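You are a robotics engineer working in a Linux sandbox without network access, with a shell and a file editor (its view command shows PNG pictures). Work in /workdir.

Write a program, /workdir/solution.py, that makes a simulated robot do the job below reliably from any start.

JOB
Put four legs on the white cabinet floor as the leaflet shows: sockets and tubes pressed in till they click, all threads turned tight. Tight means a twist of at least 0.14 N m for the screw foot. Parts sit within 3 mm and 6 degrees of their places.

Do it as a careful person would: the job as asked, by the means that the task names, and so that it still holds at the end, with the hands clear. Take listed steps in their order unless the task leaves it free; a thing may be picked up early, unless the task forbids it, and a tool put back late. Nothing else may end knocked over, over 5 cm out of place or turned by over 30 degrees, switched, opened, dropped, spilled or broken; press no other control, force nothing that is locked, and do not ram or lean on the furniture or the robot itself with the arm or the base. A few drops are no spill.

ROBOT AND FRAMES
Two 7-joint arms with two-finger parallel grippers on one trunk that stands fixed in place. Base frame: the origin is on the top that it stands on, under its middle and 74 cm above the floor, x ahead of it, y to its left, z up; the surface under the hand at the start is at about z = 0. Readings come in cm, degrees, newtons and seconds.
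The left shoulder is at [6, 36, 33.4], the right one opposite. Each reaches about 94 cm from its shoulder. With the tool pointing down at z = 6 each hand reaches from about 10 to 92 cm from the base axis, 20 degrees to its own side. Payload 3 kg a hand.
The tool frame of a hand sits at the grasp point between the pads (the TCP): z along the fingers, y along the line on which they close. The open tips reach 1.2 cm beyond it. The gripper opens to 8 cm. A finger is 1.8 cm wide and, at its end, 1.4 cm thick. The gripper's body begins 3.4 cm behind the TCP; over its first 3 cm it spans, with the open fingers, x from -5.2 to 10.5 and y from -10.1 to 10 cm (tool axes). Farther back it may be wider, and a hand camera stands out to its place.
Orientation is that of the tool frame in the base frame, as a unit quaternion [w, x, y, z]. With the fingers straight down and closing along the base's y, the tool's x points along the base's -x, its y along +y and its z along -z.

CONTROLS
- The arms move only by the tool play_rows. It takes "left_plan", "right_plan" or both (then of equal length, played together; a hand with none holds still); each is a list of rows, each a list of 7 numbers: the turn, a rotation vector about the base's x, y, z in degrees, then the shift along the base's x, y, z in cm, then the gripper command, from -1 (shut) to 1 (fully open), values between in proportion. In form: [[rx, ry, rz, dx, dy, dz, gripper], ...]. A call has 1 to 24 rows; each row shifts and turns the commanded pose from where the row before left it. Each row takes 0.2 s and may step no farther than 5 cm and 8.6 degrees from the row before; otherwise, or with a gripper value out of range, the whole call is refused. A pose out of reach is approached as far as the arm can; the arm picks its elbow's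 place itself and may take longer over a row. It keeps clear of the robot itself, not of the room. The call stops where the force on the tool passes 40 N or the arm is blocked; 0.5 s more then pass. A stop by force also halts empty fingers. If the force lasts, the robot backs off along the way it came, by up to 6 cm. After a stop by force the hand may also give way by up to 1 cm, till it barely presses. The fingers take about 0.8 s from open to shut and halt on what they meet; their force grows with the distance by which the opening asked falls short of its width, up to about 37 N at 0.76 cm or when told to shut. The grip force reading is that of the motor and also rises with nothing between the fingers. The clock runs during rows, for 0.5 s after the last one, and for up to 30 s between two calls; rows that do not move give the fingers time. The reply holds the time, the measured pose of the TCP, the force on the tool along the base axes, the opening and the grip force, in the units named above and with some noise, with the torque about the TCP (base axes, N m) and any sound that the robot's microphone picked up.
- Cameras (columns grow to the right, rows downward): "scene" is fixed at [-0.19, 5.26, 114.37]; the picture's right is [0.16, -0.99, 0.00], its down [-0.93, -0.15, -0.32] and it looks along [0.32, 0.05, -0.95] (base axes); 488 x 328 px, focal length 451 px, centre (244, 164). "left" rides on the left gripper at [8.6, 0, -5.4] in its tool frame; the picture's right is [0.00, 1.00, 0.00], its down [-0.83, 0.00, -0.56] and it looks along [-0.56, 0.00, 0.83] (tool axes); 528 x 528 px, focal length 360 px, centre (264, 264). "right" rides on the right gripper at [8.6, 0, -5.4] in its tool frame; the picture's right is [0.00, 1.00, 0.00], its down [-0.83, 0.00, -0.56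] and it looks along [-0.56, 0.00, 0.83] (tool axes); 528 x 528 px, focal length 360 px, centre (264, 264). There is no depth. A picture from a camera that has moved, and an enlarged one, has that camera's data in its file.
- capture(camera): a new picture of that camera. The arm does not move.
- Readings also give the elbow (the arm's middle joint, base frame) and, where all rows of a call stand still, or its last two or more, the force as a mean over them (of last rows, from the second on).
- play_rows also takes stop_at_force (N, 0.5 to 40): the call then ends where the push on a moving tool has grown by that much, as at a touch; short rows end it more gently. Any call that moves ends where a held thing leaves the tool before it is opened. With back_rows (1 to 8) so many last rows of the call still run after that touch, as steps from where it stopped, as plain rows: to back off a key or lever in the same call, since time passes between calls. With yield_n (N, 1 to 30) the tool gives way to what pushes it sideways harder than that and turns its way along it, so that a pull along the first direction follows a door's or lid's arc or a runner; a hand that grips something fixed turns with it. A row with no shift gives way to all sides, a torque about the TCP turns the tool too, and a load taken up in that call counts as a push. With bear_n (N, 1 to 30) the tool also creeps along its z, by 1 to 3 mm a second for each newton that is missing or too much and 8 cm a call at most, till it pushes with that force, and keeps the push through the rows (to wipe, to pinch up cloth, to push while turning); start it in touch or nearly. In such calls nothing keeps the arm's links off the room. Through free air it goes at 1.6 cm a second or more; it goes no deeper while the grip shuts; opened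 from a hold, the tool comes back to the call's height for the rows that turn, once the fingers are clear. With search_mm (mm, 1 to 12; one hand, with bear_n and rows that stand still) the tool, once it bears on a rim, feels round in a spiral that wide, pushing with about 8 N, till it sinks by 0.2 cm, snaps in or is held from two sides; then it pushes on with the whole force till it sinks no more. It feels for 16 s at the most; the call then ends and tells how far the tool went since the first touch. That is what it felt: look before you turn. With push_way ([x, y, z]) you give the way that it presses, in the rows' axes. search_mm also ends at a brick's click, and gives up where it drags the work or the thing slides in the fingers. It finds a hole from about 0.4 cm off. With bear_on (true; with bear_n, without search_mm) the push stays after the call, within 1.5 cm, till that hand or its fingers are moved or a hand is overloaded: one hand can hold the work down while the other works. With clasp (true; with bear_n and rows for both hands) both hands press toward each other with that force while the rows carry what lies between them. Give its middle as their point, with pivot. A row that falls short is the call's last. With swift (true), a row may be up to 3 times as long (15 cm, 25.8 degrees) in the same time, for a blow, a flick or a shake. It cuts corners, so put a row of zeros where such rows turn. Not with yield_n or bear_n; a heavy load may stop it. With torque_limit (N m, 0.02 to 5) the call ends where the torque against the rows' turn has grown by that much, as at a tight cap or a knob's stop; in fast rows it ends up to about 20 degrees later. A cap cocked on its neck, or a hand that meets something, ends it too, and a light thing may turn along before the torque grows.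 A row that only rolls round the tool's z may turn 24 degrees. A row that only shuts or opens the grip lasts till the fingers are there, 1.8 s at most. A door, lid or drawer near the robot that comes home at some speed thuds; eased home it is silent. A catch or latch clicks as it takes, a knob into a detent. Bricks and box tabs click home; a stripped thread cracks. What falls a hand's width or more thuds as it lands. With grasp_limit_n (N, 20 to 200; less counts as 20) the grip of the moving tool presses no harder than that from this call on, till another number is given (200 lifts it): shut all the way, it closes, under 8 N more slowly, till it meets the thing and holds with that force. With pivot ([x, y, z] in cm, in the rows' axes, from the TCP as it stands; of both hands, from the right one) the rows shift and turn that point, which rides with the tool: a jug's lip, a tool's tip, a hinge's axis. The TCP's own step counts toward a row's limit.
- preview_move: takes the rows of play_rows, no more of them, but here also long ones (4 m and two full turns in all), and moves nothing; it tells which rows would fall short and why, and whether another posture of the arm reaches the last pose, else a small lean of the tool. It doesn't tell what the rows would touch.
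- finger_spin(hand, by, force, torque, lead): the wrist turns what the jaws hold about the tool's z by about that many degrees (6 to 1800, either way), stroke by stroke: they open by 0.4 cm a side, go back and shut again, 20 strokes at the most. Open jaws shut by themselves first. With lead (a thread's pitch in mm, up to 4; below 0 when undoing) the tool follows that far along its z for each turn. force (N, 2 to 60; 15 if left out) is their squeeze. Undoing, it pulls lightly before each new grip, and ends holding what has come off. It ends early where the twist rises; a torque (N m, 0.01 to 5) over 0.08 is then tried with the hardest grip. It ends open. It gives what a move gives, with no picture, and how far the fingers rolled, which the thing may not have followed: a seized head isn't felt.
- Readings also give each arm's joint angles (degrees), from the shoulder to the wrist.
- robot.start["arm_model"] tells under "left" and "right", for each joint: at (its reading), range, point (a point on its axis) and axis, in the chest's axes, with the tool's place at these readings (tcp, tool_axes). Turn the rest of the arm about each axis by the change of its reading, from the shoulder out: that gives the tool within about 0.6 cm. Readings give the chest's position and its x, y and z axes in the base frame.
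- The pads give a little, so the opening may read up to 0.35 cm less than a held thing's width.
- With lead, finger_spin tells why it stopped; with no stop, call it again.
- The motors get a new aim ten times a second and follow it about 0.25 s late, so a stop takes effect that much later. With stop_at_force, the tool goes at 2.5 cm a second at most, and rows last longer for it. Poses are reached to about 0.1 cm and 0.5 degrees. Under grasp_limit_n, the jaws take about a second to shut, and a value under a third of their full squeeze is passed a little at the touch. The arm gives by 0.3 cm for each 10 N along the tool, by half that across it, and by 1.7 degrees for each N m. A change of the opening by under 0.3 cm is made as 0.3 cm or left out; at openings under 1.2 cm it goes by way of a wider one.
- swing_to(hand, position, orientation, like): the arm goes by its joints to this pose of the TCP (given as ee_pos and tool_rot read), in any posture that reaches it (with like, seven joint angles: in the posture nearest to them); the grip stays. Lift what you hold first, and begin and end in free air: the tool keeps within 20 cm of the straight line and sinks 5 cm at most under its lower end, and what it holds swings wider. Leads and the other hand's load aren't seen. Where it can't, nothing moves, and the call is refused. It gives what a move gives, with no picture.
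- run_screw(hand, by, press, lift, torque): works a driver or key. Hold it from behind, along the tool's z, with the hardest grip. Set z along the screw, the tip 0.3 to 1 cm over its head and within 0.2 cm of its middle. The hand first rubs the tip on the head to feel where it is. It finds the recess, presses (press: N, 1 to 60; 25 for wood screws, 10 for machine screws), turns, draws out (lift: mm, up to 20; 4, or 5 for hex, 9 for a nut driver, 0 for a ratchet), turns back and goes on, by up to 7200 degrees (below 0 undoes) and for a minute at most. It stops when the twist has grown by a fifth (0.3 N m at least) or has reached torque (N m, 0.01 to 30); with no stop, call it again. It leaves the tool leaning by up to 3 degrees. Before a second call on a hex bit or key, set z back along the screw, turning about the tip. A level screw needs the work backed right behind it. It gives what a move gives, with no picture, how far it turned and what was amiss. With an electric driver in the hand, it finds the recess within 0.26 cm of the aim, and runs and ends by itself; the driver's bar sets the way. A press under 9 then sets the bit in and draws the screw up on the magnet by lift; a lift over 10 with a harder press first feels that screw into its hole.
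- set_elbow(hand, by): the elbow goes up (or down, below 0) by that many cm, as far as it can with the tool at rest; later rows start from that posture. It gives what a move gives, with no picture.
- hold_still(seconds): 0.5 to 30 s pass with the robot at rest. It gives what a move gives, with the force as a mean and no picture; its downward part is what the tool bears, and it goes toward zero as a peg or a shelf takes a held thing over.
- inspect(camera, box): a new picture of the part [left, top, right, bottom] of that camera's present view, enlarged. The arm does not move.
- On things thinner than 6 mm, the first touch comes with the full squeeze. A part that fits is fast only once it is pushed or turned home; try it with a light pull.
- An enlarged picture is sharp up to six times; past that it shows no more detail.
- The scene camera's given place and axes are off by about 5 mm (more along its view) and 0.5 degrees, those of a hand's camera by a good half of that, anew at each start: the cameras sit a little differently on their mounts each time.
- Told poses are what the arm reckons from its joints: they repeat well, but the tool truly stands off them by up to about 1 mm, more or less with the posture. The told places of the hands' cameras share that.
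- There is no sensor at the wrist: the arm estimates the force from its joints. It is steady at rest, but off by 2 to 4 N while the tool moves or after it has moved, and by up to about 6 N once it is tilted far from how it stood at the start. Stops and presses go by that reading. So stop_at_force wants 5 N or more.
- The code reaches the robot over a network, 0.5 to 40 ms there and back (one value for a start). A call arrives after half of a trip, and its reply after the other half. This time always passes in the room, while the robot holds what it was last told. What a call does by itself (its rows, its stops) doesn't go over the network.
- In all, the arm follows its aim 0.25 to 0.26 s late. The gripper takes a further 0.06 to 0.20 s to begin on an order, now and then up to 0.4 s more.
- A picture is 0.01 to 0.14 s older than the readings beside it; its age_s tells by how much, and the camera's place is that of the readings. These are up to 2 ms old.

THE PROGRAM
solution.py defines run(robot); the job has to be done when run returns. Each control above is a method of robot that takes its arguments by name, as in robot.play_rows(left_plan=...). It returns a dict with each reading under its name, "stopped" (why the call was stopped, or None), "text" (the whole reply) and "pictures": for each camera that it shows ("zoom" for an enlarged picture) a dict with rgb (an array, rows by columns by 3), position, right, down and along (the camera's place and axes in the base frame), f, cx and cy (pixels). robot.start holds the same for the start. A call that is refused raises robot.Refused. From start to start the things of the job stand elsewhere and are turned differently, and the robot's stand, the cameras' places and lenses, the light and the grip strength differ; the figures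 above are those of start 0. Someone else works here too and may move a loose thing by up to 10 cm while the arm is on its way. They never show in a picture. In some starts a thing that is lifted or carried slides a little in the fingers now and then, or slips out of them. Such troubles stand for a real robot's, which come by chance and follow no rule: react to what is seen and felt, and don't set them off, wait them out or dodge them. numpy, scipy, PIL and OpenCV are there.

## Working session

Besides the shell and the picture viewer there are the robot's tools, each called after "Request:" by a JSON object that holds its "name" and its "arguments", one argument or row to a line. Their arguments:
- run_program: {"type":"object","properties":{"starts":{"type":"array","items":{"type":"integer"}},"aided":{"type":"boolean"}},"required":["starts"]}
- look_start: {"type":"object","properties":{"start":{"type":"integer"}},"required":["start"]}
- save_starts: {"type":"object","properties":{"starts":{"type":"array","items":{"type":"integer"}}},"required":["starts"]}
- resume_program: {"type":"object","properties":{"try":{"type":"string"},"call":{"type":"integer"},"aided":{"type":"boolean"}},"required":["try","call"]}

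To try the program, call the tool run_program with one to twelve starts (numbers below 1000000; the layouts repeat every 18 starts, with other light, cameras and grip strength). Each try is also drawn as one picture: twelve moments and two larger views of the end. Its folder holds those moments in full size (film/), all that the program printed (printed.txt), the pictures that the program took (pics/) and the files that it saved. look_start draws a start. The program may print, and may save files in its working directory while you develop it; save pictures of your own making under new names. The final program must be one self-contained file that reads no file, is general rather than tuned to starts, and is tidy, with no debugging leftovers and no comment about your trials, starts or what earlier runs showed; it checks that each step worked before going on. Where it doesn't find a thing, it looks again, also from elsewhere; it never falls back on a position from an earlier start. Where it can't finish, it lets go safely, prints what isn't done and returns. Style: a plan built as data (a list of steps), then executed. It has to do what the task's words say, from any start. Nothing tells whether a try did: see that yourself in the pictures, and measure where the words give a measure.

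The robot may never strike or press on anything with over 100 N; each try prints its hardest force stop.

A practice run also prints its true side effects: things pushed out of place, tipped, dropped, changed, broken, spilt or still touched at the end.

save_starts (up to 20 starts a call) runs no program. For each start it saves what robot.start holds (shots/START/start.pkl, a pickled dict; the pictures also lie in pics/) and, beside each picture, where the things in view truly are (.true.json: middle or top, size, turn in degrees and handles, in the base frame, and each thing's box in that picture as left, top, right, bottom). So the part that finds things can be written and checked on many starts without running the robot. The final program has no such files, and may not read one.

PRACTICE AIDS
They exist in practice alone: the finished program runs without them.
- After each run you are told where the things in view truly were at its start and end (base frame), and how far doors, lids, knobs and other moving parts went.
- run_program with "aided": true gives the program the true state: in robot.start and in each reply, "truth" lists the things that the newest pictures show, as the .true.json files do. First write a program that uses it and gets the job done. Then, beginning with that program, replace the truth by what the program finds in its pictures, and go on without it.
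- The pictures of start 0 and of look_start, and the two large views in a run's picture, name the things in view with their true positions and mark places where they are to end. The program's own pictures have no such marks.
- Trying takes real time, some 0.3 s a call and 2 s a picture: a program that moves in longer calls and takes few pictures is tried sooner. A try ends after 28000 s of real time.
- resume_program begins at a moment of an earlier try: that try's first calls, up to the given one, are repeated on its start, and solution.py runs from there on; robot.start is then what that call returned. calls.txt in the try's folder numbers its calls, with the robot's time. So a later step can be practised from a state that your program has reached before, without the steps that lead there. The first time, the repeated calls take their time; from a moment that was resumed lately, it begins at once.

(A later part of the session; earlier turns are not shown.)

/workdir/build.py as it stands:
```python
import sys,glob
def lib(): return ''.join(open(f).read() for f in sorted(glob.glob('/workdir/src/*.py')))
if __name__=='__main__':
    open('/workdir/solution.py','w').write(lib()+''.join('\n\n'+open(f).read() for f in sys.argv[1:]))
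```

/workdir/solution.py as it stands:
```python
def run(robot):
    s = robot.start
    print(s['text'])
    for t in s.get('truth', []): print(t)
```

View /workdir/runs/035_start203/film.png

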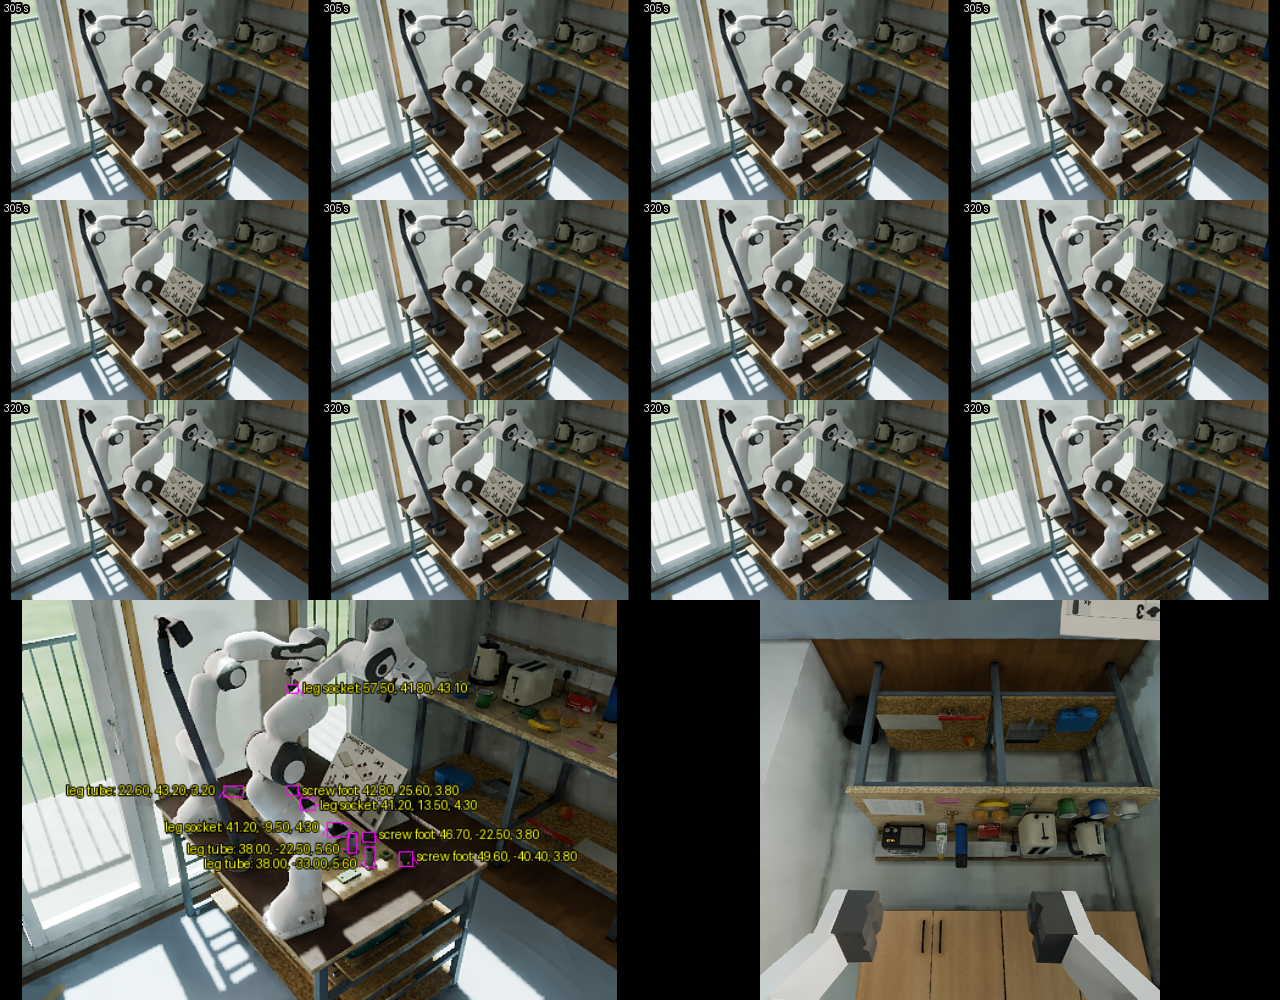

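```bash
cd /workdir && ls runs/035_start203 runs/035_start203/pics runs/034_start203/pics; tail -20 runs/035_start203/calls.txt; tail -5 runs/034_start203/calls.txt
```

```text
runs/035_start203:
calls.txt
film
film.png
pics
printed.txt
solution.py

runs/035_start203/pics:
231_left.json
231_left.png
178 288.6 s capture
179 290.1 s play_rows
180 291.0 s play_rows
181 294.0 s play_rows
182 295.6 s play_rows
183 298.9 s play_rows
184 300.2 s swing_to
185 303.0 s swing_to
186 305.0 s swing_to
187 308.9 s swing_to
188 311.6 s swing_to
189 313.6 s swing_to
190 314.6 s hold_still
191 314.6 s capture
192 316.0 s swing_to
193 317.0 s hold_still
194 317.0 s capture
195 318.6 s swing_to
196 319.6 s hold_still
197 319.7 s capture
183 298.9 s play_rows
184 300.2 s swing_to
185 303.0 s swing_to
186 305.0 s swing_to
187 307.7 s swing_tols: cannot access 'runs/034_start203/pics': No such file or directory
```

```bash
cd /workdir && python build.py && cmp solution.py solution_033.py && cat dev/trace.py dev/replay.py && ls runs | tr '\n' ' '
```

```text
import pickle, time, sys, traceback
np.set_printoptions(suppress=True,precision=2,linewidth=200)
T={'t':0,'views':[],'n':0,'truth':[],'f':None,'depth':0}
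def log(*a):
    if T['f'] is None: T['f']=open('log.txt','w')
    print('%6.1f %s'%(T['t'],' '*T['depth']),*a,file=T['f'],flush=True)
def pd(p): return '%s %s t%d q%.2f'%(p.kind.name,p.middle,round(tilt_of(p.pose)),p.quality)
def td(p):
    ts=[t for t in T['truth'] if t['name'].endswith(p.kind.name)]
    if not ts: return ''
    t=min(ts,key=lambda t:np.linalg.norm(p.middle-t['centre']))
    return 'err %s tilt %.1f/%s'%(p.middle-t['centre'],tilt_of(p.pose),t['tilt'])
def gd(g):
    if not g: return '-'
    if g.stroke is not None: return '%s %s SHOVE c%.1f by %s from %s'%(g.arm.name,pd(g.part),g.cost,g.stroke,(g.part.pose@g.tool)[:3,3]-g.part.middle)
    W=g.part.pose@g.tool; G=np.linalg.inv(g.hold); k=np.hypot(*G[:2,3])/max(np.hypot(*G[:2,2]),1e-6) if np.hypot(*G[:2,2])>0.01 else .3
    return '%s %s %s c%.1f w%.1f z%.1f s%.1f p%d slant%d o%.1f'%(g.arm.name,pd(g.part),'fit' if g.fitting else 'ASIDE',g.cost,g.width,G[2,3]+k*G[2,2],k-.3,round(angle_between(G[:3,2],-UP)*np.sign(G[2,0]+1e-6)),round(angle_between(W[:3,2],-UP)),g.opening)
_call=Arm.call
def call(self,control,**k):
    r=_call(self,control,**k); T['t']=r.get('time',T['t']); T['n']+=1
    ex=[l for l in r.get('text','').splitlines() if l.startswith(('heard','stopped','fingers','strokes')) or 'since' in l]
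    opts={a:b for a,b in k.items() if a not in('left_plan','right_plan','hand','position','orientation','like','seconds')}
    if control=='finger_spin': log('spin',self.name,self.joints.round(),self.tool[2,3].round(2),[l[:110] for l in r['text'].splitlines() if 'roll' in l][:1])
    elif ex or r.get('stopped'):
        log('.',control[:6],list(opts.values())[:2],self.tool[:3,3],'F',np.array(r[self.name+'_ft_force']),'o%.2f'%self.opening,[e.replace('the force on the tool changed by as much as was asked','felt').replace('tool went since the first touch','went').split(';')[0][:70] for e in ex] or r.get('stopped') or '')
    return r
Arm.call=call
_sw=Arm.swing
def swing(self,q):
    q0=self.joints; ok=_sw(self,q); T['n']+=ok
    if not ok: log('REFUSED',q0.round(),q.round())
    elif self.chain.apart(self.joints,q)>9: log('OFF POSTURE',self.joints.round(),q.round())
    return ok
Arm.swing=swing
def snapshot(space):
    S=lambda s:s and (s.pose,s.half,s.rounding)
    return dict(floor=space.floor,bench=S(space.bench),screen=S(space.screen),furniture=[S(s) for s in space.furniture],leaflet=[S(s) for s in space.leaflet],misses=list(space.misses),
        parts=[(p.kind.name,p.pose.copy(),p.fitted,p.quality) for p in space.parts],
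        arms=[dict(joints=a.joints,tool=a.tool,opening=a.opening,camera_error=a.camera_error,white=a.white,hold=a.hold,gripped=a.gripped,grip=a.grip,load=space.parts.index(a.load) if a.load in space.parts else None) for a in space.arms])
class Spy:
    def __init__(s,r): s.r=r
    def __getattr__(s,n): return getattr(s.r,n)
    def capture(s,**k):
        r=s.r.capture(**k); T['n']+=1; T['truth']=r.get('truth') or []; T['pic']={a:b for a,b in r['pictures'][k['camera']].items() if a!='rgb'}; return r
_take=take_view
def take_view(space,arm):
    v=_take(space,arm); v.k=len(T['views'])
    T['views'].append(dict(by=sys._getframe(1).f_code.co_name,arm=arm.name,pic=T['pic'],truth=T['truth'],state=snapshot(space),t=T['t'],n=T['n']))
    return v
def wrap(name,before=None,after=None):
    f=globals()[name]
    def g(*a,**k):
        if before: log(name,before(*a,**k))
        t0=time.process_time(); T['depth']+=1
        try: r=f(*a,**k)
        except Setback as e:
            if not hasattr(e,'told'): e.told=1; log('SETBACK in',name,':',e,'view',len(T['views'])-1,'call',T['n'])
            raise
        finally: T['depth']-=1
        if after: log(name,'->',after(r,*a,**k),'(%.1fs cpu)'%(time.process_time()-t0))
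        return r
    globals()[name]=g
    for s in PLAN:
        if s.action is f: s.action=g
        s.arguments=tuple(g if x is f else x for x in s.arguments)
wrap('note_parts',after=lambda r,space,views:'views %s\n'%[v.k for v in views]+'\n'.join('            '+pd(p) for p in space.loose()))
wrap('calibrate',after=lambda r,views,fl:(r[0][:3,3],len(r[1]),np.std(r[1]).round(2)))
wrap('next_grasp',after=lambda r,*a:gd(r))
wrap('recognise',after=lambda r,space,part,views:(r,[v.k for v in views],pd(part),td(part),'last %.2f'%fit(part,views[-1:],space.things(but=part),reaches=(0.2,))[1]))
wrap('reach_for')
_mv=Arm.move
def move(self,goal,*a,**k):
    r=_mv(self,goal,*a,**k); who=sys._getframe(1).f_code.co_name
    if who=='ease': log('EASE',self.joints.round())
    elif not r and not self.is_at(goal,0.45): log('SHORT',who,self.name,difference(self.tool,goal)[0],self.joints.round())
    return r
Arm.move=move
_ot=Arm.open_to
def open_to(self,w):
    _ot(self,w)
    if w==0: log('shut o%.2f'%self.opening)
Arm.open_to=open_to
wrap('pick_up',before=lambda space,g:gd(g),after=lambda r,space,g:'o%.2f'%g.arm.opening)
def lad(r,space,arm):
    T['views'][-1]['hold']=arm.hold
    v=T['last']; return 'SLID '*(arm.gripped is arm.hold)+'v%d moved %.2f hold %s axis %s q%.2f %s'%(len(T['views'])-1,r,arm.hold[:3,3],arm.hold[:3,2],fit(arm.load,[v],space.things(),reaches=(0.2,),by_colour=False)[1],td(arm.load))
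_t2=take_view
def take_view(space,arm):
    T['last']=_t2(space,arm); T['views'][-1]['by']=sys._getframe(1).f_code.co_name; return T['last']
wrap('look_at_load',after=lad)
wrap('shove',before=lambda space,g:gd(g)); wrap('carry'); wrap('lay_aside',before=lambda *a:'',after=lambda r,*a:'')
_db=draw_back
def draw_back(arm,opening):
    if arm.load: log('let go',pd(arm.load),'tool',arm.tool[:3,3]); T['views'][-1].setdefault('letgo',[]).append((arm.tool,arm.hold))
    _db(arm,opening)
wrap('put_in',after=lambda r,*a:(r.fitted,pd(r)))
wrap('check_in_place',after=lambda r,space,part,places,views:([v.k for v in views],pd(part),np.array(offsets_from(places,part.pose)),td(part)))
wrap('press_home',before=lambda *a:''); wrap('screw_tight',before=lambda *a:'')
wrap('fit_part',before=lambda space,kind,leg,f:'======== %s %s call %d'%(kind.name,leg,T['n']))
_of=offsets_from
def offsets_from(places,where):
    r=_of(places,where)
    if sys._getframe(1).f_code.co_name=='check_legs': log('final',where[:3,3],np.array(r),'q%.2f'%sys._getframe(1).f_locals['quality'])
    return r
wrap('check_legs',before=lambda *a:'',after=lambda *a:'ok'); wrap('survey',before=lambda *a:'')
wrap('take_bearings',after=lambda r,space:(space.bench.low,space.bench.high))
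_run=run
def run(robot):
    try: _run(Spy(robot))
    except Exception: log(traceback.format_exc()); print(traceback.format_exc())
    finally:
        log('END cpu %.0f'%time.process_time(),'views',len(T['views']))
        pickle.dump(dict(start={k:v for k,v in robot.start.items() if k!='pictures'},views=T['views']),open('trace.pkl','wb'))
import build,sys,pickle,glob,time,json; exec(build.lib()); exec(open('/workdir/dev/data.py').read())
class Run:
    def __init__(s,name):
        s.path=sorted(glob.glob('/workdir/runs/*'+name))[-1]; s.d=pickle.load(open(s.path+'/trace.pkl','rb')); s.views=s.d['views']
        s.pics=[f for f in sorted(glob.glob(s.path+'/pics/*.png'),key=lambda f:int(f.split('/')[-1].split('_')[0])) if not f.split('/')[-1].startswith('000_')][-len(s.views):]
    def space(s,k):
        st=s.views[k]['state']; r=Stub(); r.start=s.d['start']; w=Workspace(r); S=lambda v:v and Solid(*v)
        w.floor=st['floor']; w.bench=S(st['bench']); w.screen=S(st['screen']); w.furniture=[S(v) for v in st['furniture']]; w.leaflet=[S(v) for v in st['leaflet']]; w.misses=list(st['misses'])
        w.parts=[Part([q for q in KINDS if q.name==n][0],P.copy(),f,q) for n,P,f,q in st['parts']]
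        for a,e in zip(w.arms,st['arms']):
            for key in('joints','tool','opening','camera_error','white','hold','grip'): setattr(a,key,e[key])
            a.load=None if e['load'] is None else w.parts[e['load']]
        for a,e in zip(w.arms,st['arms']): a.gripped=e.get('gripped',e['hold'])
        return w
    def view(s,k,w=None,like=None):
        own=s.space(k); e=s.views[k]; a=own.arms[e['arm']=='right']; p=dict(e['pic']); p['rgb']=np.asarray(Image.open(s.pics[k]).convert('RGB'))
        v=View(p,a,own.other(a)); v.k=k; v.e=e; w=w or own; v.arm=w.arms[e['arm']=='right']
        if v.arm.white is not None: v.rate_pixels(w.floor,w.bench,w.leaflet)
        return w,v
    def truth(s,k,p):
        ts=[t for t in s.views[k]['truth'] if t['name'].endswith(p.kind.name)]
        return min(ts,key=lambda t:np.linalg.norm(p.middle-t['centre'])) if ts else None
def overlay(v,p,occ=(),crop=(84,168,444,528),z=1.4):
    im=255*np.clip(v.rgb/255,0,1)**0.6; M=np.array([[z,0,-z*crop[0]],[0,z,-z*crop[1]]]); im=cv2.warpAffine(im,M,(int(z*(crop[2]-crop[0])),int(z*(crop[3]-crop[1]))),flags=cv2.INTER_CUBIC)
    o=Outline(p,v,list(occ))
    for q,out in zip(v.project(place_points(p.pose,o.points))*z+M[:,2],o.outer): cv2.circle(im,tuple(np.round(q*8).astype(int)),10,(255,0,0) if out else (0,255,255),-1,shift=3)
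    cv2.putText(im,'v%d'%v.k,(4,16),0,0.6,(255,255,0),2)
    return im
002_start1 003_start0 004_start0 006_start2 007_start0 008_start0 009_start0 010_start0 011_start6 012_start6 013_start6 014_start6 015_start6 016_start6 017_start6 018_start12 018_start2 018_start7 019_start15 020_start12 020_start13 020_start14 020_start15 020_start17 020_start2 020_start7 020_start9 021_start0 021_start3 021_start4 022_start0 023_start0 024_start0 024_start1 024_start2 024_start3 024_start5 024_start6 024_start7 024_start9 025_start9 026_start2 027_start10 027_start11 027_start12 027_start13 027_start14 027_start15 027_start16 027_start17 027_start2 027_start4 027_start8 028_start2 029_start13 030_start11 031_start109 031_start110 031_start114 031_start115 031_start117 031_start119 031_start120 031_start121 031_start122 031_start123 031_start125 032_start126 032_start128 032_start129 032_start130 032_start131 032_start134 032_start135 032_start136 032_start137 032_start138 032_start142 033_start200 033_start201 033_start202 033_start203 033_start204 033_start205 033_start206 033_start207 033_start208 033_start209 033_start210 033_start211 034_start203 035_start203 
```

```bash
cd /workdir && cat src/a_geometry.py src/b_kit.py src/c_body.py
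```

```text
"""Put four legs (socket, tube, screw foot) on the white cabinet floor.

The hand cameras find the floor by its holes and the loose parts by their outlines. Every
grasp and every path is planned against that picture of the table, and every step is checked
by sight, sound or touch before the next one begins.

Lengths are in cm and angles in degrees. A pose is a 4 x 4 matrix in the base frame.
"""
import functools
import itertools
from dataclasses import dataclass, field

import cv2
import numpy as np
from scipy.optimize import least_squares
from scipy.sparse.csgraph import dijkstra
from scipy.spatial.distance import cdist
from scipy.spatial.transform import Rotation


class Setback(Exception):
    """A step did not work out; it may be tried again after a fresh look."""


# --------------------------------------------------------------------------------------------
# Geometry
# --------------------------------------------------------------------------------------------

X, Y, UP = np.eye(3)
TOOL_DOWN = np.diag([-1.0, 1.0, -1.0])


def length(vectors):
    return np.linalg.norm(vectors, axis=-1)


def unit(vectors):
    return vectors / np.maximum(length(vectors), 1e-9)[..., None]


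def combine(*choices):
    """Every combination of some choices, as one flat array for each of them."""
    return [grid.ravel() for grid in np.meshgrid(*choices)]


def turn(axis, degrees):
    """Rotation matrices about a unit axis, one for each angle."""
    angle = np.radians(degrees)[..., None, None]
    cross = np.cross(np.eye(3), axis)
    return np.eye(3) + np.sin(angle) * cross + (1 - np.cos(angle)) * (cross @ cross)


def pose(position=(0, 0, 0), rotation=np.eye(3)):
    position = np.asarray(position, float)
    result = np.zeros(np.broadcast_shapes(position.shape[:-1], rotation.shape[:-2]) + (4, 4))
    result[..., :3, :3], result[..., :3, 3], result[..., 3, 3] = rotation, position, 1
    return result


def nudge(six):
    """The pose given by a shift (cm) and a rotation vector (radians)."""
    return pose(six[:3], Rotation.from_rotvec(six[3:]).as_matrix())


def shifted(poses, shift):
    return pose(poses[..., :3, 3] + shift, poses[..., :3, :3])


def place_points(poses, points):
    return points @ np.swapaxes(poses[..., :3, :3], -1, -2) + poses[..., None, :3, 3]


def difference(start, end):
    """Shift (cm) and rotation vector (degrees) that lead from one pose to another."""
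    rotation = end[..., :3, :3] @ np.swapaxes(start[..., :3, :3], -1, -2)
    return (end[..., :3, 3] - start[..., :3, 3],
            Rotation.from_matrix(rotation).as_rotvec(degrees=True))


def angle_between(a, b):
    return np.degrees(np.arccos(np.clip(np.sum(unit(a) * unit(b), axis=-1), -1, 1)))


def tilt_of(poses):
    return angle_between(poses[..., :3, 2], UP)


def frame_from(first, second):
    """The rotation whose x is the first direction and whose y lies toward the second."""
    x = unit(first)
    z = unit(np.cross(x, second))
    return np.stack(np.broadcast_arrays(x, np.cross(z, x), z), axis=-1)


def tool_rotation(yaw=0.0, pitch=0.0, roll=0.0):
    """Fingers down, then leaning; at a positive pitch the camera's side of the hand is up."""
    return turn(UP, yaw) @ turn(X, roll) @ turn(Y, pitch) @ TOOL_DOWN


class Solid:
    """A box with rounded upright edges; fully rounded, it is a cylinder."""

    def __init__(self, where, half, rounding=0.0):
        self.pose, self.half, self.rounding = where, np.asarray(half, float), rounding
        reach = np.abs(where[:3, :3]) @ self.half
        self.low, self.high = where[:3, 3] - reach, where[:3, 3] + reach

    def moved(self, by):
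        return Solid(by @ self.pose, self.half, self.rounding)

    def distance(self, points):
        x, y, z = (np.abs((points - self.pose[:3, 3]) @ self.pose[:3, :3]) - self.half).T
        x, y = x + self.rounding, y + self.rounding
        side = (np.hypot(np.maximum(x, 0), np.maximum(y, 0))
                + np.minimum(np.maximum(x, y), 0) - self.rounding)
        return (np.hypot(np.maximum(side, 0), np.maximum(z, 0))
                + np.minimum(np.maximum(side, z), 0)).T

    def blocks(self, points, eye):
        """Whether the solid stands between each point and an eye."""
        start = self.pose[:3, :3].T @ (points - self.pose[:3, 3]).T
        way = self.pose[:3, :3].T @ (eye - points).T + 1e-9
        middles, spans = -start / way, np.abs((self.half[:, None] - 0.03) / way)
        enter, leave = (middles - spans).max(0, initial=0), (middles + spans).min(0, initial=1)
        nearest = np.clip(-np.sum(start[:2] * way[:2], 0) / np.sum(way[:2] ** 2, 0), enter, leave)
        radius = np.hypot(*self.half[:2] - self.rounding) + self.rounding - 0.03
        return (enter < leave) & (np.hypot(*start[:2] + nearest * way[:2]) < radius)

    def outline(self, spacing):
        """Points round the cross-section and their outward normals, in the solid's frame."""
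        inner = self.half[:2] - self.rounding
        count = max(2, round(self.rounding * np.pi / 2 / spacing))
        corner = (np.arange(count) + 0.5) * 90 / count
        points, normals = [], []
        for quarter, sign in enumerate(([1, 1], [-1, 1], [-1, -1], [1, -1])):
            arc = turn(UP, 90 * quarter + corner)[:, :2, 0]
            if self.rounding:
                points.append(inner * sign + self.rounding * arc)
                normals.append(arc)
            out, along = turn(UP, 90.0 * quarter)[:2, :2].T
            steps = int(np.ceil(2 * inner[1 - quarter % 2] / spacing))
            offsets = ((np.arange(steps) + 0.5) * 2 / max(steps, 1) - 1) * inner[1 - quarter % 2]
            points.append(out * self.half[:2] + offsets[:, None] * along)
            normals.append(np.tile(out, (steps, 1)))
        return [np.pad(np.concatenate(rows), ((0, 0), (0, 1))) for rows in (points, normals)]

    def rims(self, spacing=0.5):
        """Points round both end faces: enough to span the solid."""
        ring = (self.outline(spacing)[0] if self.rounding else
                np.array([[1, 1, 0], [1, -1, 0], [-1, 1, 0], [-1, -1, 0]]) * self.half)
        end = UP * self.half
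        return place_points(self.pose, np.concatenate([ring + end, ring - end]))

    def skin(self, spacing):
        """Points all over the surface of a plain box."""
        steps = [np.linspace(-1, 1, int(np.ceil(2 * h / spacing)) + 1) for h in self.half]
        grid = np.array(list(itertools.product(*steps)))
        return place_points(self.pose, grid[np.abs(grid).max(1) == 1] * self.half)


def box(xs, ys, zs, rounding=0.0):
    spans = np.array([xs, ys, zs], float)
    return Solid(pose(spans.mean(1)), np.abs(spans[:, 1] - spans[:, 0]) / 2, rounding)


def cylinder(radius, zs, x=0.0, y=0.0):
    return box((x - radius, x + radius), (y - radius, y + radius), zs, radius)


def clearance(solids, points, reach=4.0):
    """Distance of each point from the nearest solid, counted up to the reach."""
    flat = points.reshape(-1, 3)
    gaps = np.full(len(flat), float(reach))
    x, y, z = np.ascontiguousarray(flat.T)
    low, high = flat.min(0, initial=1e3) - reach, flat.max(0, initial=-1e3) + reach
    for solid in solids:
        if (solid.low > high).any() or (solid.high < low).any():
            continue
        (x0, y0, z0), (x1, y1, z1) = solid.low - reach, solid.high + reach
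        near = np.flatnonzero((x > x0) & (x < x1) & (y > y0) & (y < y1) & (z > z0) & (z < z1))
        gaps[near] = np.minimum(gaps[near], solid.distance(flat[near]))
    return gaps.reshape(points.shape[:-1])


def ball_gaps(points, centres, radii):
    """Distance of each point from the nearest of some balls."""
    squared = (np.sum(points ** 2, -1)[..., :, None] + np.sum(centres ** 2, -1)[..., None, :]
               - 2 * points @ np.swapaxes(centres, -1, -2))
    return (np.sqrt(np.maximum(squared, 0)) - radii).min(-1)


# --------------------------------------------------------------------------------------------
# The kit
# --------------------------------------------------------------------------------------------

EDGE_SPACING = 0.3


@dataclass(eq=False)
class Kind:
    """The shape of a part. Its origin is its middle; z points up once it is fitted."""
    name: str
    solids: list
    mouths: list = field(default_factory=list)      # (radius, z) of rims round its hollows
    bore: float = 0.0       # radius of a hole right through it
    ribs: list = field(default_factory=list)        # in the fingers' way, but hard to see
    grips: list = field(default_factory=list)       # (width, x, z, cost) where the pads may hold it
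    pinches: list = field(default_factory=list)     # (width, z, radius) for holding it end to end
    rests: tuple = ()       # tilts about its x at which it lies still on a flat top
    round: bool = True      # it fits at any turn about its z; else at two, half a turn apart
    snaps: bool = True      # it clicks as it goes home
    seat: float = 0.0       # height of its middle over the floor's top when it is home
    entry: float = 0.0      # it meets the mouth of its place this far above home
    loose: float = 0.0      # and slides in without force until this far above home
    push: float = 0.0       # N with which the hand bears on it as it goes in

    def __post_init__(self):
        self.points = np.concatenate([solid.rims(1.0) for solid in self.solids])
        self.edges = [edges_of(solid) for solid in self.solids]
        for radius, z in self.mouths:
            self.edges.append(edges_of(cylinder(radius, (z - 0.01, z)))[:, -1:])


def edges_of(solid):
    """Rings round a solid from end to end, as points and the normals of its side there."""
    ring, normals = solid.outline(EDGE_SPACING)
    heights = np.linspace(-1, 1, int(2 * solid.half[2] / EDGE_SPACING) + 2) * solid.half[2]
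    order = np.argsort(np.arctan2(ring[:, 1], ring[:, 0]))
    points = ring[order] + heights[:, None, None] * UP + solid.pose[:3, 3]
    return np.stack(np.broadcast_arrays(points, normals[order]))


def socket_rib(angle):
    sloping = pose(rotation=turn(UP, angle)) @ pose((2.2, 0, 0), turn(Y, 50.0))
    return box((-1.1, 1.1), (-0.15, 0.15), (-0.4, 0.4)).moved(sloping)


SOCKET = Kind('socket',
              [box((-4.16, 4.16), (-2.65, 2.65), (-1.05, -0.59), 0.8), cylinder(1.95, (-0.59, 2.0)),
               cylinder(0.46, (-2.07, -1.07), x=3.2), cylinder(0.46, (-2.07, -1.07), x=-3.2)],
              mouths=[(1.5, 2.0)], ribs=[socket_rib(a) for a in (25.0, -25.0, 155.0, -155.0)],
              grips=[(3.9, 0, 0.9, 0), (3.9, 0, 1.4, 0.4), (3.9, 0, 1.8, 1.5),
                     (5.3, 0, -0.8, 2), (0.9, 3.2, -2.25, 3), (0.9, -3.2, -2.25, 3)],
              pinches=[(3.05, 0.5, 1.7)], rests=(0, 25, 104, 180), round=False,
              seat=1.07, entry=1.0, loose=0.12, push=30)
TUBE = Kind('tube', [cylinder(1.72, (-1.92, 4.05)), cylinder(1.5, (-4.04, -1.92))],
            mouths=[(1.08, 4.06), (1.0, -4.0)], bore=1.08,
            grips=[(3.4, 0, z, abs(z - 1) / 5) for z in (-1, 0, 1, 2, 3.1)] + [(3.0, 0, -3.2, 1)],
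            rests=(0, 90, 180), seat=5.0, entry=2.25, loose=0.12, push=30)
FOOT = Kind('foot', [cylinder(2.52, (0.86, 2.25)), cylinder(1.02, (-2.21, 0.86))],
            mouths=[(2.0, 2.26)],
            grips=[(5.1, 0, 1.5, 0), (2.0, 0, -0.7, 0.3), (2.0, 0, -1.4, 0.8)],
            rests=(0, 64, 90, 180), snaps=False, seat=8.42, entry=3.0, loose=1.2, push=9)
KINDS = (SOCKET, TUBE, FOOT)
THREAD_PITCH = 0.3
TIGHTENING_TORQUE = 0.35    # N m: over the 0.14 asked for by more than the reading's doubt

LEAFLET = Kind('leaflet', [
    box((-0.1, 0.1), (-21, 21), (-28.2, 0)).moved(pose((0, 0, 26.5), turn(Y, lean)))
    for lean in (20.0, -20.0)] + [box((-9.7, 9.7), (-21, 21), (-0.1, 0.2))])

# The floor's frame has its origin in the middle of its top face.
BOARD_HEIGHT, FLOOR_HEIGHT = 1.5, 3.3
LEGS = {'far right': np.array([7.5, -11.5, 0]), 'far left': np.array([7.5, 11.5, 0]),
        'near left': np.array([-7.5, 11.5, 0]), 'near right': np.array([-7.5, -11.5, 0])}
LEG_PLACES = np.array(list(LEGS.values()))
HOLES = np.concatenate([LEG_PLACES - 3.2 * X, LEG_PLACES + 3.2 * X])
HOLE_RADIUS = 0.48
FLOOR = box((-13.2, 13.2), (-16.5, 16.5), (-9, 0))
BOARD = box((-14.7, 18.3), (-43, 43), (-9, BOARD_HEIGHT - FLOOR_HEIGHT))
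HOLDERS = [box((x - long / 2, x + long / 2), (y - wide / 2, y + wide / 2), (-1.8, top))
           for x, long, wide, top in [(-5.7, 9, 4.2, -0.5), (4.3, 4.6, 4.6, -0.6),
                                      (13, 4.2, 4.2, 0.2)]
           for y in (-35, -24.5, 24.5, 35)]
BRACKETS = [box((x * 10.2, x * 14.2), (y * 13.5, y * 17.5), (-1.8, -0.7))
            for x in (-1, 1) for y in (-1, 1)]


@dataclass(eq=False)
class Part:
    """One piece of the kit, where it is thought to be."""
    kind: Kind
    pose: np.ndarray
    fitted: bool = False    # it stands in its place on the floor
    quality: float = 0.0    # how well the pictures bear out its pose

    @property
    def middle(self):
        return self.pose[:3, 3]

    @property
    def tip(self):
        """The middle of the end that goes in first."""
        return self.middle + self.kind.points[:, 2].min() * self.pose[:3, 2]

    def solids(self):
        return [solid.moved(self.pose) for solid in self.kind.solids + self.kind.ribs]

# --------------------------------------------------------------------------------------------
# The robot's body
# --------------------------------------------------------------------------------------------

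TABLE = box((-200, 200), (-200, 200), (-50, 0))
CAMERA_POST = [cylinder(4.8, (0, 9)), box((-12.7, 7.4), (-2.7, 2.7), (8.8, 11.3)),
               cylinder(1.8, (0, 105)).moved(pose((-0.3, 0, 11), turn(Y, -12.7)))]
CAMERA_MOUNT = pose((8.6, 0, -5.4), np.array([Y, unit(np.array([-0.827, 0, -0.562])),
                                              unit(np.array([-0.562, 0, 0.827]))]).T)
PALM = np.concatenate([
    box((-2.1, 2.1), (-10.1, 10.1), (-11, -3.4)).skin(2.3),
    box((-5.2, -2.9), (-1.7, 1.7), (-8.3, -4.5)).skin(2.0),
    box((-1.5, 1.5), (-1.2, 1.2), (-2.4, 0)).moved(CAMERA_MOUNT).skin(1.6),
    np.linspace((3, 0, -9), (8, 0, -7), 4)])
FINGERTIP = np.array([(x * (0.9 if z < 1.1 else 0.55), y, z) for x in (-1, -0.5, 0, 0.5, 1)
                      for y in (0, 0.7, 1.4) for z in (1.2, 0.85, 0.15, -0.6)])
FINGER_SHANK = np.array([(x, y, z) for x in (-1.1, 0, 1.1) for y, z in (
    (1.8, -1.4), (2.4, -2.4), (2.4, -3.3), (1.1, -1.5), (0.9, -2.4))])
HAND_OUTLINE = np.concatenate([PALM[::3], np.linspace((0, -5.4, 1), (0, 5.4, 1), 5)])
HAND_BALLS = np.array([(0, y, -7, 4.2) for y in np.linspace(-7.5, 7.5, 5)]
                      + [(0, y, -1, 2.6) for y in np.linspace(-4.5, 4.5, 4)]
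                      + [(-3.5, 0, -6.4, 3), (5, 0, -8, 2.5), (9.2, 0, -6.6, 2.5)])
PAD_MIDDLE = 0.3            # how far the pads' middle lies beyond the TCP
EMPTY_OPENING = 0.4         # no part is as thin as this


def finger_solids(opening):
    return [solid for side in (-1, 1) for solid in (
        box((-0.95, 0.95), side * (opening / 2 + np.array([0, 1.5])), (-0.7, 1.25)),
        box((-1.15, 1.15), side * (opening / 2 + np.array([0.6, 2.0])), (-1.6, -0.6)),
        box((-1.2, 1.2), side * (opening / 2 + np.array([0.9, 2.6])), (-3.5, -1.6)))]


def finger_points(opening):
    """Points on both fingers in the tool frame, for one opening or for many."""
    outward = np.multiply.outer(opening, Y / 2)[..., None, :]
    finger = np.concatenate([FINGERTIP, FINGER_SHANK]) + outward
    return np.concatenate([finger, finger * [1, -1, 1]], axis=-2)


def base_solids(shoulder):
    """The fixed foot of an arm."""
    solids = [cylinder(7.5, (0, 6)), cylinder(6.6, (6, 14)), box((-15.5, 1), (-9.6, 9.6), (0, 1.5)),
              box((-15.5, 0), (-8.4, 8.4), (0, 5)), box((-15.5, 0), (-7.2, 7.2), (0, 11))]
    return [solid.moved(pose(shoulder * [1, 1, 0])) for solid in solids]


class Chain:
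    """Kinematics and bulk of one arm."""

    # Its balls: up to the elbow, up to the wrist, from the shoulder on, from the wrist on.
    TRUNK, LIMB, MOVING, WRIST = slice(17), slice(26), slice(8, None), slice(26, None)

    def __init__(self, model, chest):
        self.low, self.high = np.array(model['range']).T
        self.axes, self.points = unit(np.array(model['axis'])), np.array(model['point']) + chest
        rotation = Rotation.from_matrix(np.array(model['tool_axes']).T).as_matrix()
        self.tool = pose(np.array(model['tcp']) + chest, rotation)
        self.tool, self.points, axes = self.forward(-np.array(model['at']))
        self.axes = np.round(axes)
        self.shoulder = self.points[1]
        self.side = np.sign(self.shoulder[1])

    def forward(self, joints):
        """The tool's pose, and a point on each joint's axis with that axis."""
        rotation, shift, points, axes = np.eye(3), np.zeros(joints.shape[:-1] + (3,)), [], []
        for index, (point, axis) in enumerate(zip(self.points, self.axes)):
            points.append(rotation @ point + shift)
            rotation = rotation @ turn(axis, joints[..., index])
            axes.append(rotation @ axis)
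            shift = points[-1] - rotation @ point
        return pose(shift, rotation) @ self.tool, np.stack(points, -2), np.stack(axes, -2)

    def margin(self, joints):
        return np.minimum(joints - self.low, self.high - joints)

    def postures(self, tools, step=8.0, least_margin=5.0):
        """Joint angles that reach each tool pose, and the index of the pose that each reaches.

        With the last joint given, the wrist's place fixes the elbow's angle, and the forearm
        has to stand at a right angle to the sixth axis: that leaves four closed-form answers.
        """
        spins = np.arange(self.low[6] + least_margin + 1, self.high[6] - least_margin, step)
        which, last = combine(np.arange(len(tools)), spins)
        hand = tools[which] @ np.linalg.inv(self.tool)
        link6 = hand[:, :3, :3] @ turn(self.axes[6], -last)
        flange = place_points(hand, self.points[6:])[:, 0]
        span = flange + link6 @ (self.points[5] - self.points[6]) - self.shoulder
        upper, lower = self.points[3] - self.shoulder, self.points[5] - self.points[3]
        cosine = ((np.sum(span ** 2, 1) - upper @ upper - lower @ lower)
                  / (2 * length(upper) * length(lower)))
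        elbow = np.degrees(np.arccos(np.clip(cosine, -1, 1))) + angle_between(upper, lower)
        bend = turn(self.axes[3], elbow)
        rest_span, rest_forearm = upper + bend @ lower, bend @ UP
        sixth = link6 @ self.axes[5]
        frame = frame_from(span, sixth)
        along = np.sum(unit(rest_span) * rest_forearm, 1)
        across = -along * np.sum(sixth * frame[..., 0], 1) / np.sum(sixth * frame[..., 1], 1)
        aside = 1 - along ** 2 - across ** 2
        found = []
        for sign, lean in itertools.product((1, -1), repeat=2):
            local = np.stack([along, across, sign * np.sqrt(np.maximum(aside, 0))], 1)
            forearm = np.einsum('nij,nj->ni', frame, local)
            arm = frame_from(span, forearm) @ np.swapaxes(frame_from(rest_span, rest_forearm), 1, 2)
            wrist = np.swapaxes(arm @ bend, 1, 2) @ link6
            joints = np.degrees(np.stack([
                np.arctan2(lean * arm[:, 1, 2], lean * arm[:, 0, 2]),
                lean * np.arccos(np.clip(arm[:, 2, 2], -1, 1)),
                np.arctan2(lean * arm[:, 2, 1], -lean * arm[:, 2, 0]), np.zeros(len(arm)),
                np.arctan2(-wrist[:, 0, 1], wrist[:, 1, 1]),
                np.arctan2(-wrist[:, 2, 0], wrist[:, 2, 2]), np.zeros(len(arm))], 1))
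            joints *= self.axes.sum(1)
            joints[:, 3], joints[:, 6] = elbow, last
            good = (np.abs(cosine) < 1) & (aside > 0) & (self.margin(joints).min(1) > least_margin)
            found.append((joints[good], which[good]))
        return [np.concatenate(column) for column in zip(*found)]

    def jacobian(self, joints):
        tool, points, axes = self.forward(joints)
        levers = np.cross(axes, tool[..., None, :3, 3] - points) / 40
        return tool, np.swapaxes(np.concatenate([levers, axes], -1), -1, -2)

    def follow(self, joints, goals, steps=6):
        """The postures that straight rows lead through, and how far they end from the goals."""
        start = self.forward(joints)[0]
        shift, rotation = difference(start, goals)
        path = []
        for share in np.minimum(np.arange(1, steps + 2) / steps, 1):
            turned = Rotation.from_rotvec(share * rotation, degrees=True).as_matrix()
            tool, jacobian = self.jacobian(joints)
            aim = pose(start[:, :3, 3] + share * shift, turned @ start[:, :3, :3])
            to_go = difference(tool, aim)
            error = np.concatenate([to_go[0] / 40, np.radians(to_go[1])], 1)[..., None]
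            flipped = np.swapaxes(jacobian, 1, 2)
            change = flipped @ np.linalg.solve(jacobian @ flipped + 1e-4 * np.eye(6), error)
            joints = joints + np.degrees(change[..., 0])
            path.append(joints)
        return np.stack(path, 1), length(difference(self.forward(joints)[0], goals)[0])

    def balls(self, joints):
        """The tool's pose, and centres and radii of balls that cover the links."""
        tool, points, axes = self.forward(joints)
        shoulder, upper_end, elbow, wrist = (points[..., i, :] for i in (1, 2, 3, 5))
        forearm = axes[..., 4, :] * self.axes[4, 2]
        plate = -self.side * axes[..., 5, :] * self.axes[5, 1]
        tcp, sideways, ahead = (tool[..., :3, i] for i in (3, 1, 2))
        links = [
            (shoulder - 18 * UP, shoulder - 5 * UP, 5.8, 4),
            (shoulder - 7 * axes[..., 1, :], shoulder + 7 * axes[..., 1, :], 6.2, 4),
            (0.8 * shoulder + 0.2 * upper_end, 0.25 * shoulder + 0.75 * upper_end, 6.3, 5),
            (elbow - 5.5 * axes[..., 3, :], elbow + 5.5 * axes[..., 3, :], 6.2, 4),
            (wrist - 33 * forearm, wrist - 22 * forearm, 6.2, 3),
            (wrist - 19 * forearm + 3 * plate, wrist - 4 * forearm + 8 * plate, 5.0, 6),
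            (wrist - plate, wrist + 7.5 * plate, 5.6, 3),
            (tcp - 24.5 * ahead, tcp - 13 * ahead, 4.9, 4),
            (tcp - 12.5 * ahead - 7.5 * sideways, tcp - 12.5 * ahead + 7.5 * sideways, 2.4, 6)]
        starts, ends, radii, counts = zip(*links)
        centres = [np.linspace(*link, axis=-2) for link in zip(starts, ends, counts)]
        return tool, np.concatenate(centres, -2), np.repeat(radii, counts)

    def apart(self, joints, other_joints):
        """How far the links stand from each other in two postures, at the most."""
        return length(self.balls(joints)[1] - self.balls(other_joints)[1]).max()
```

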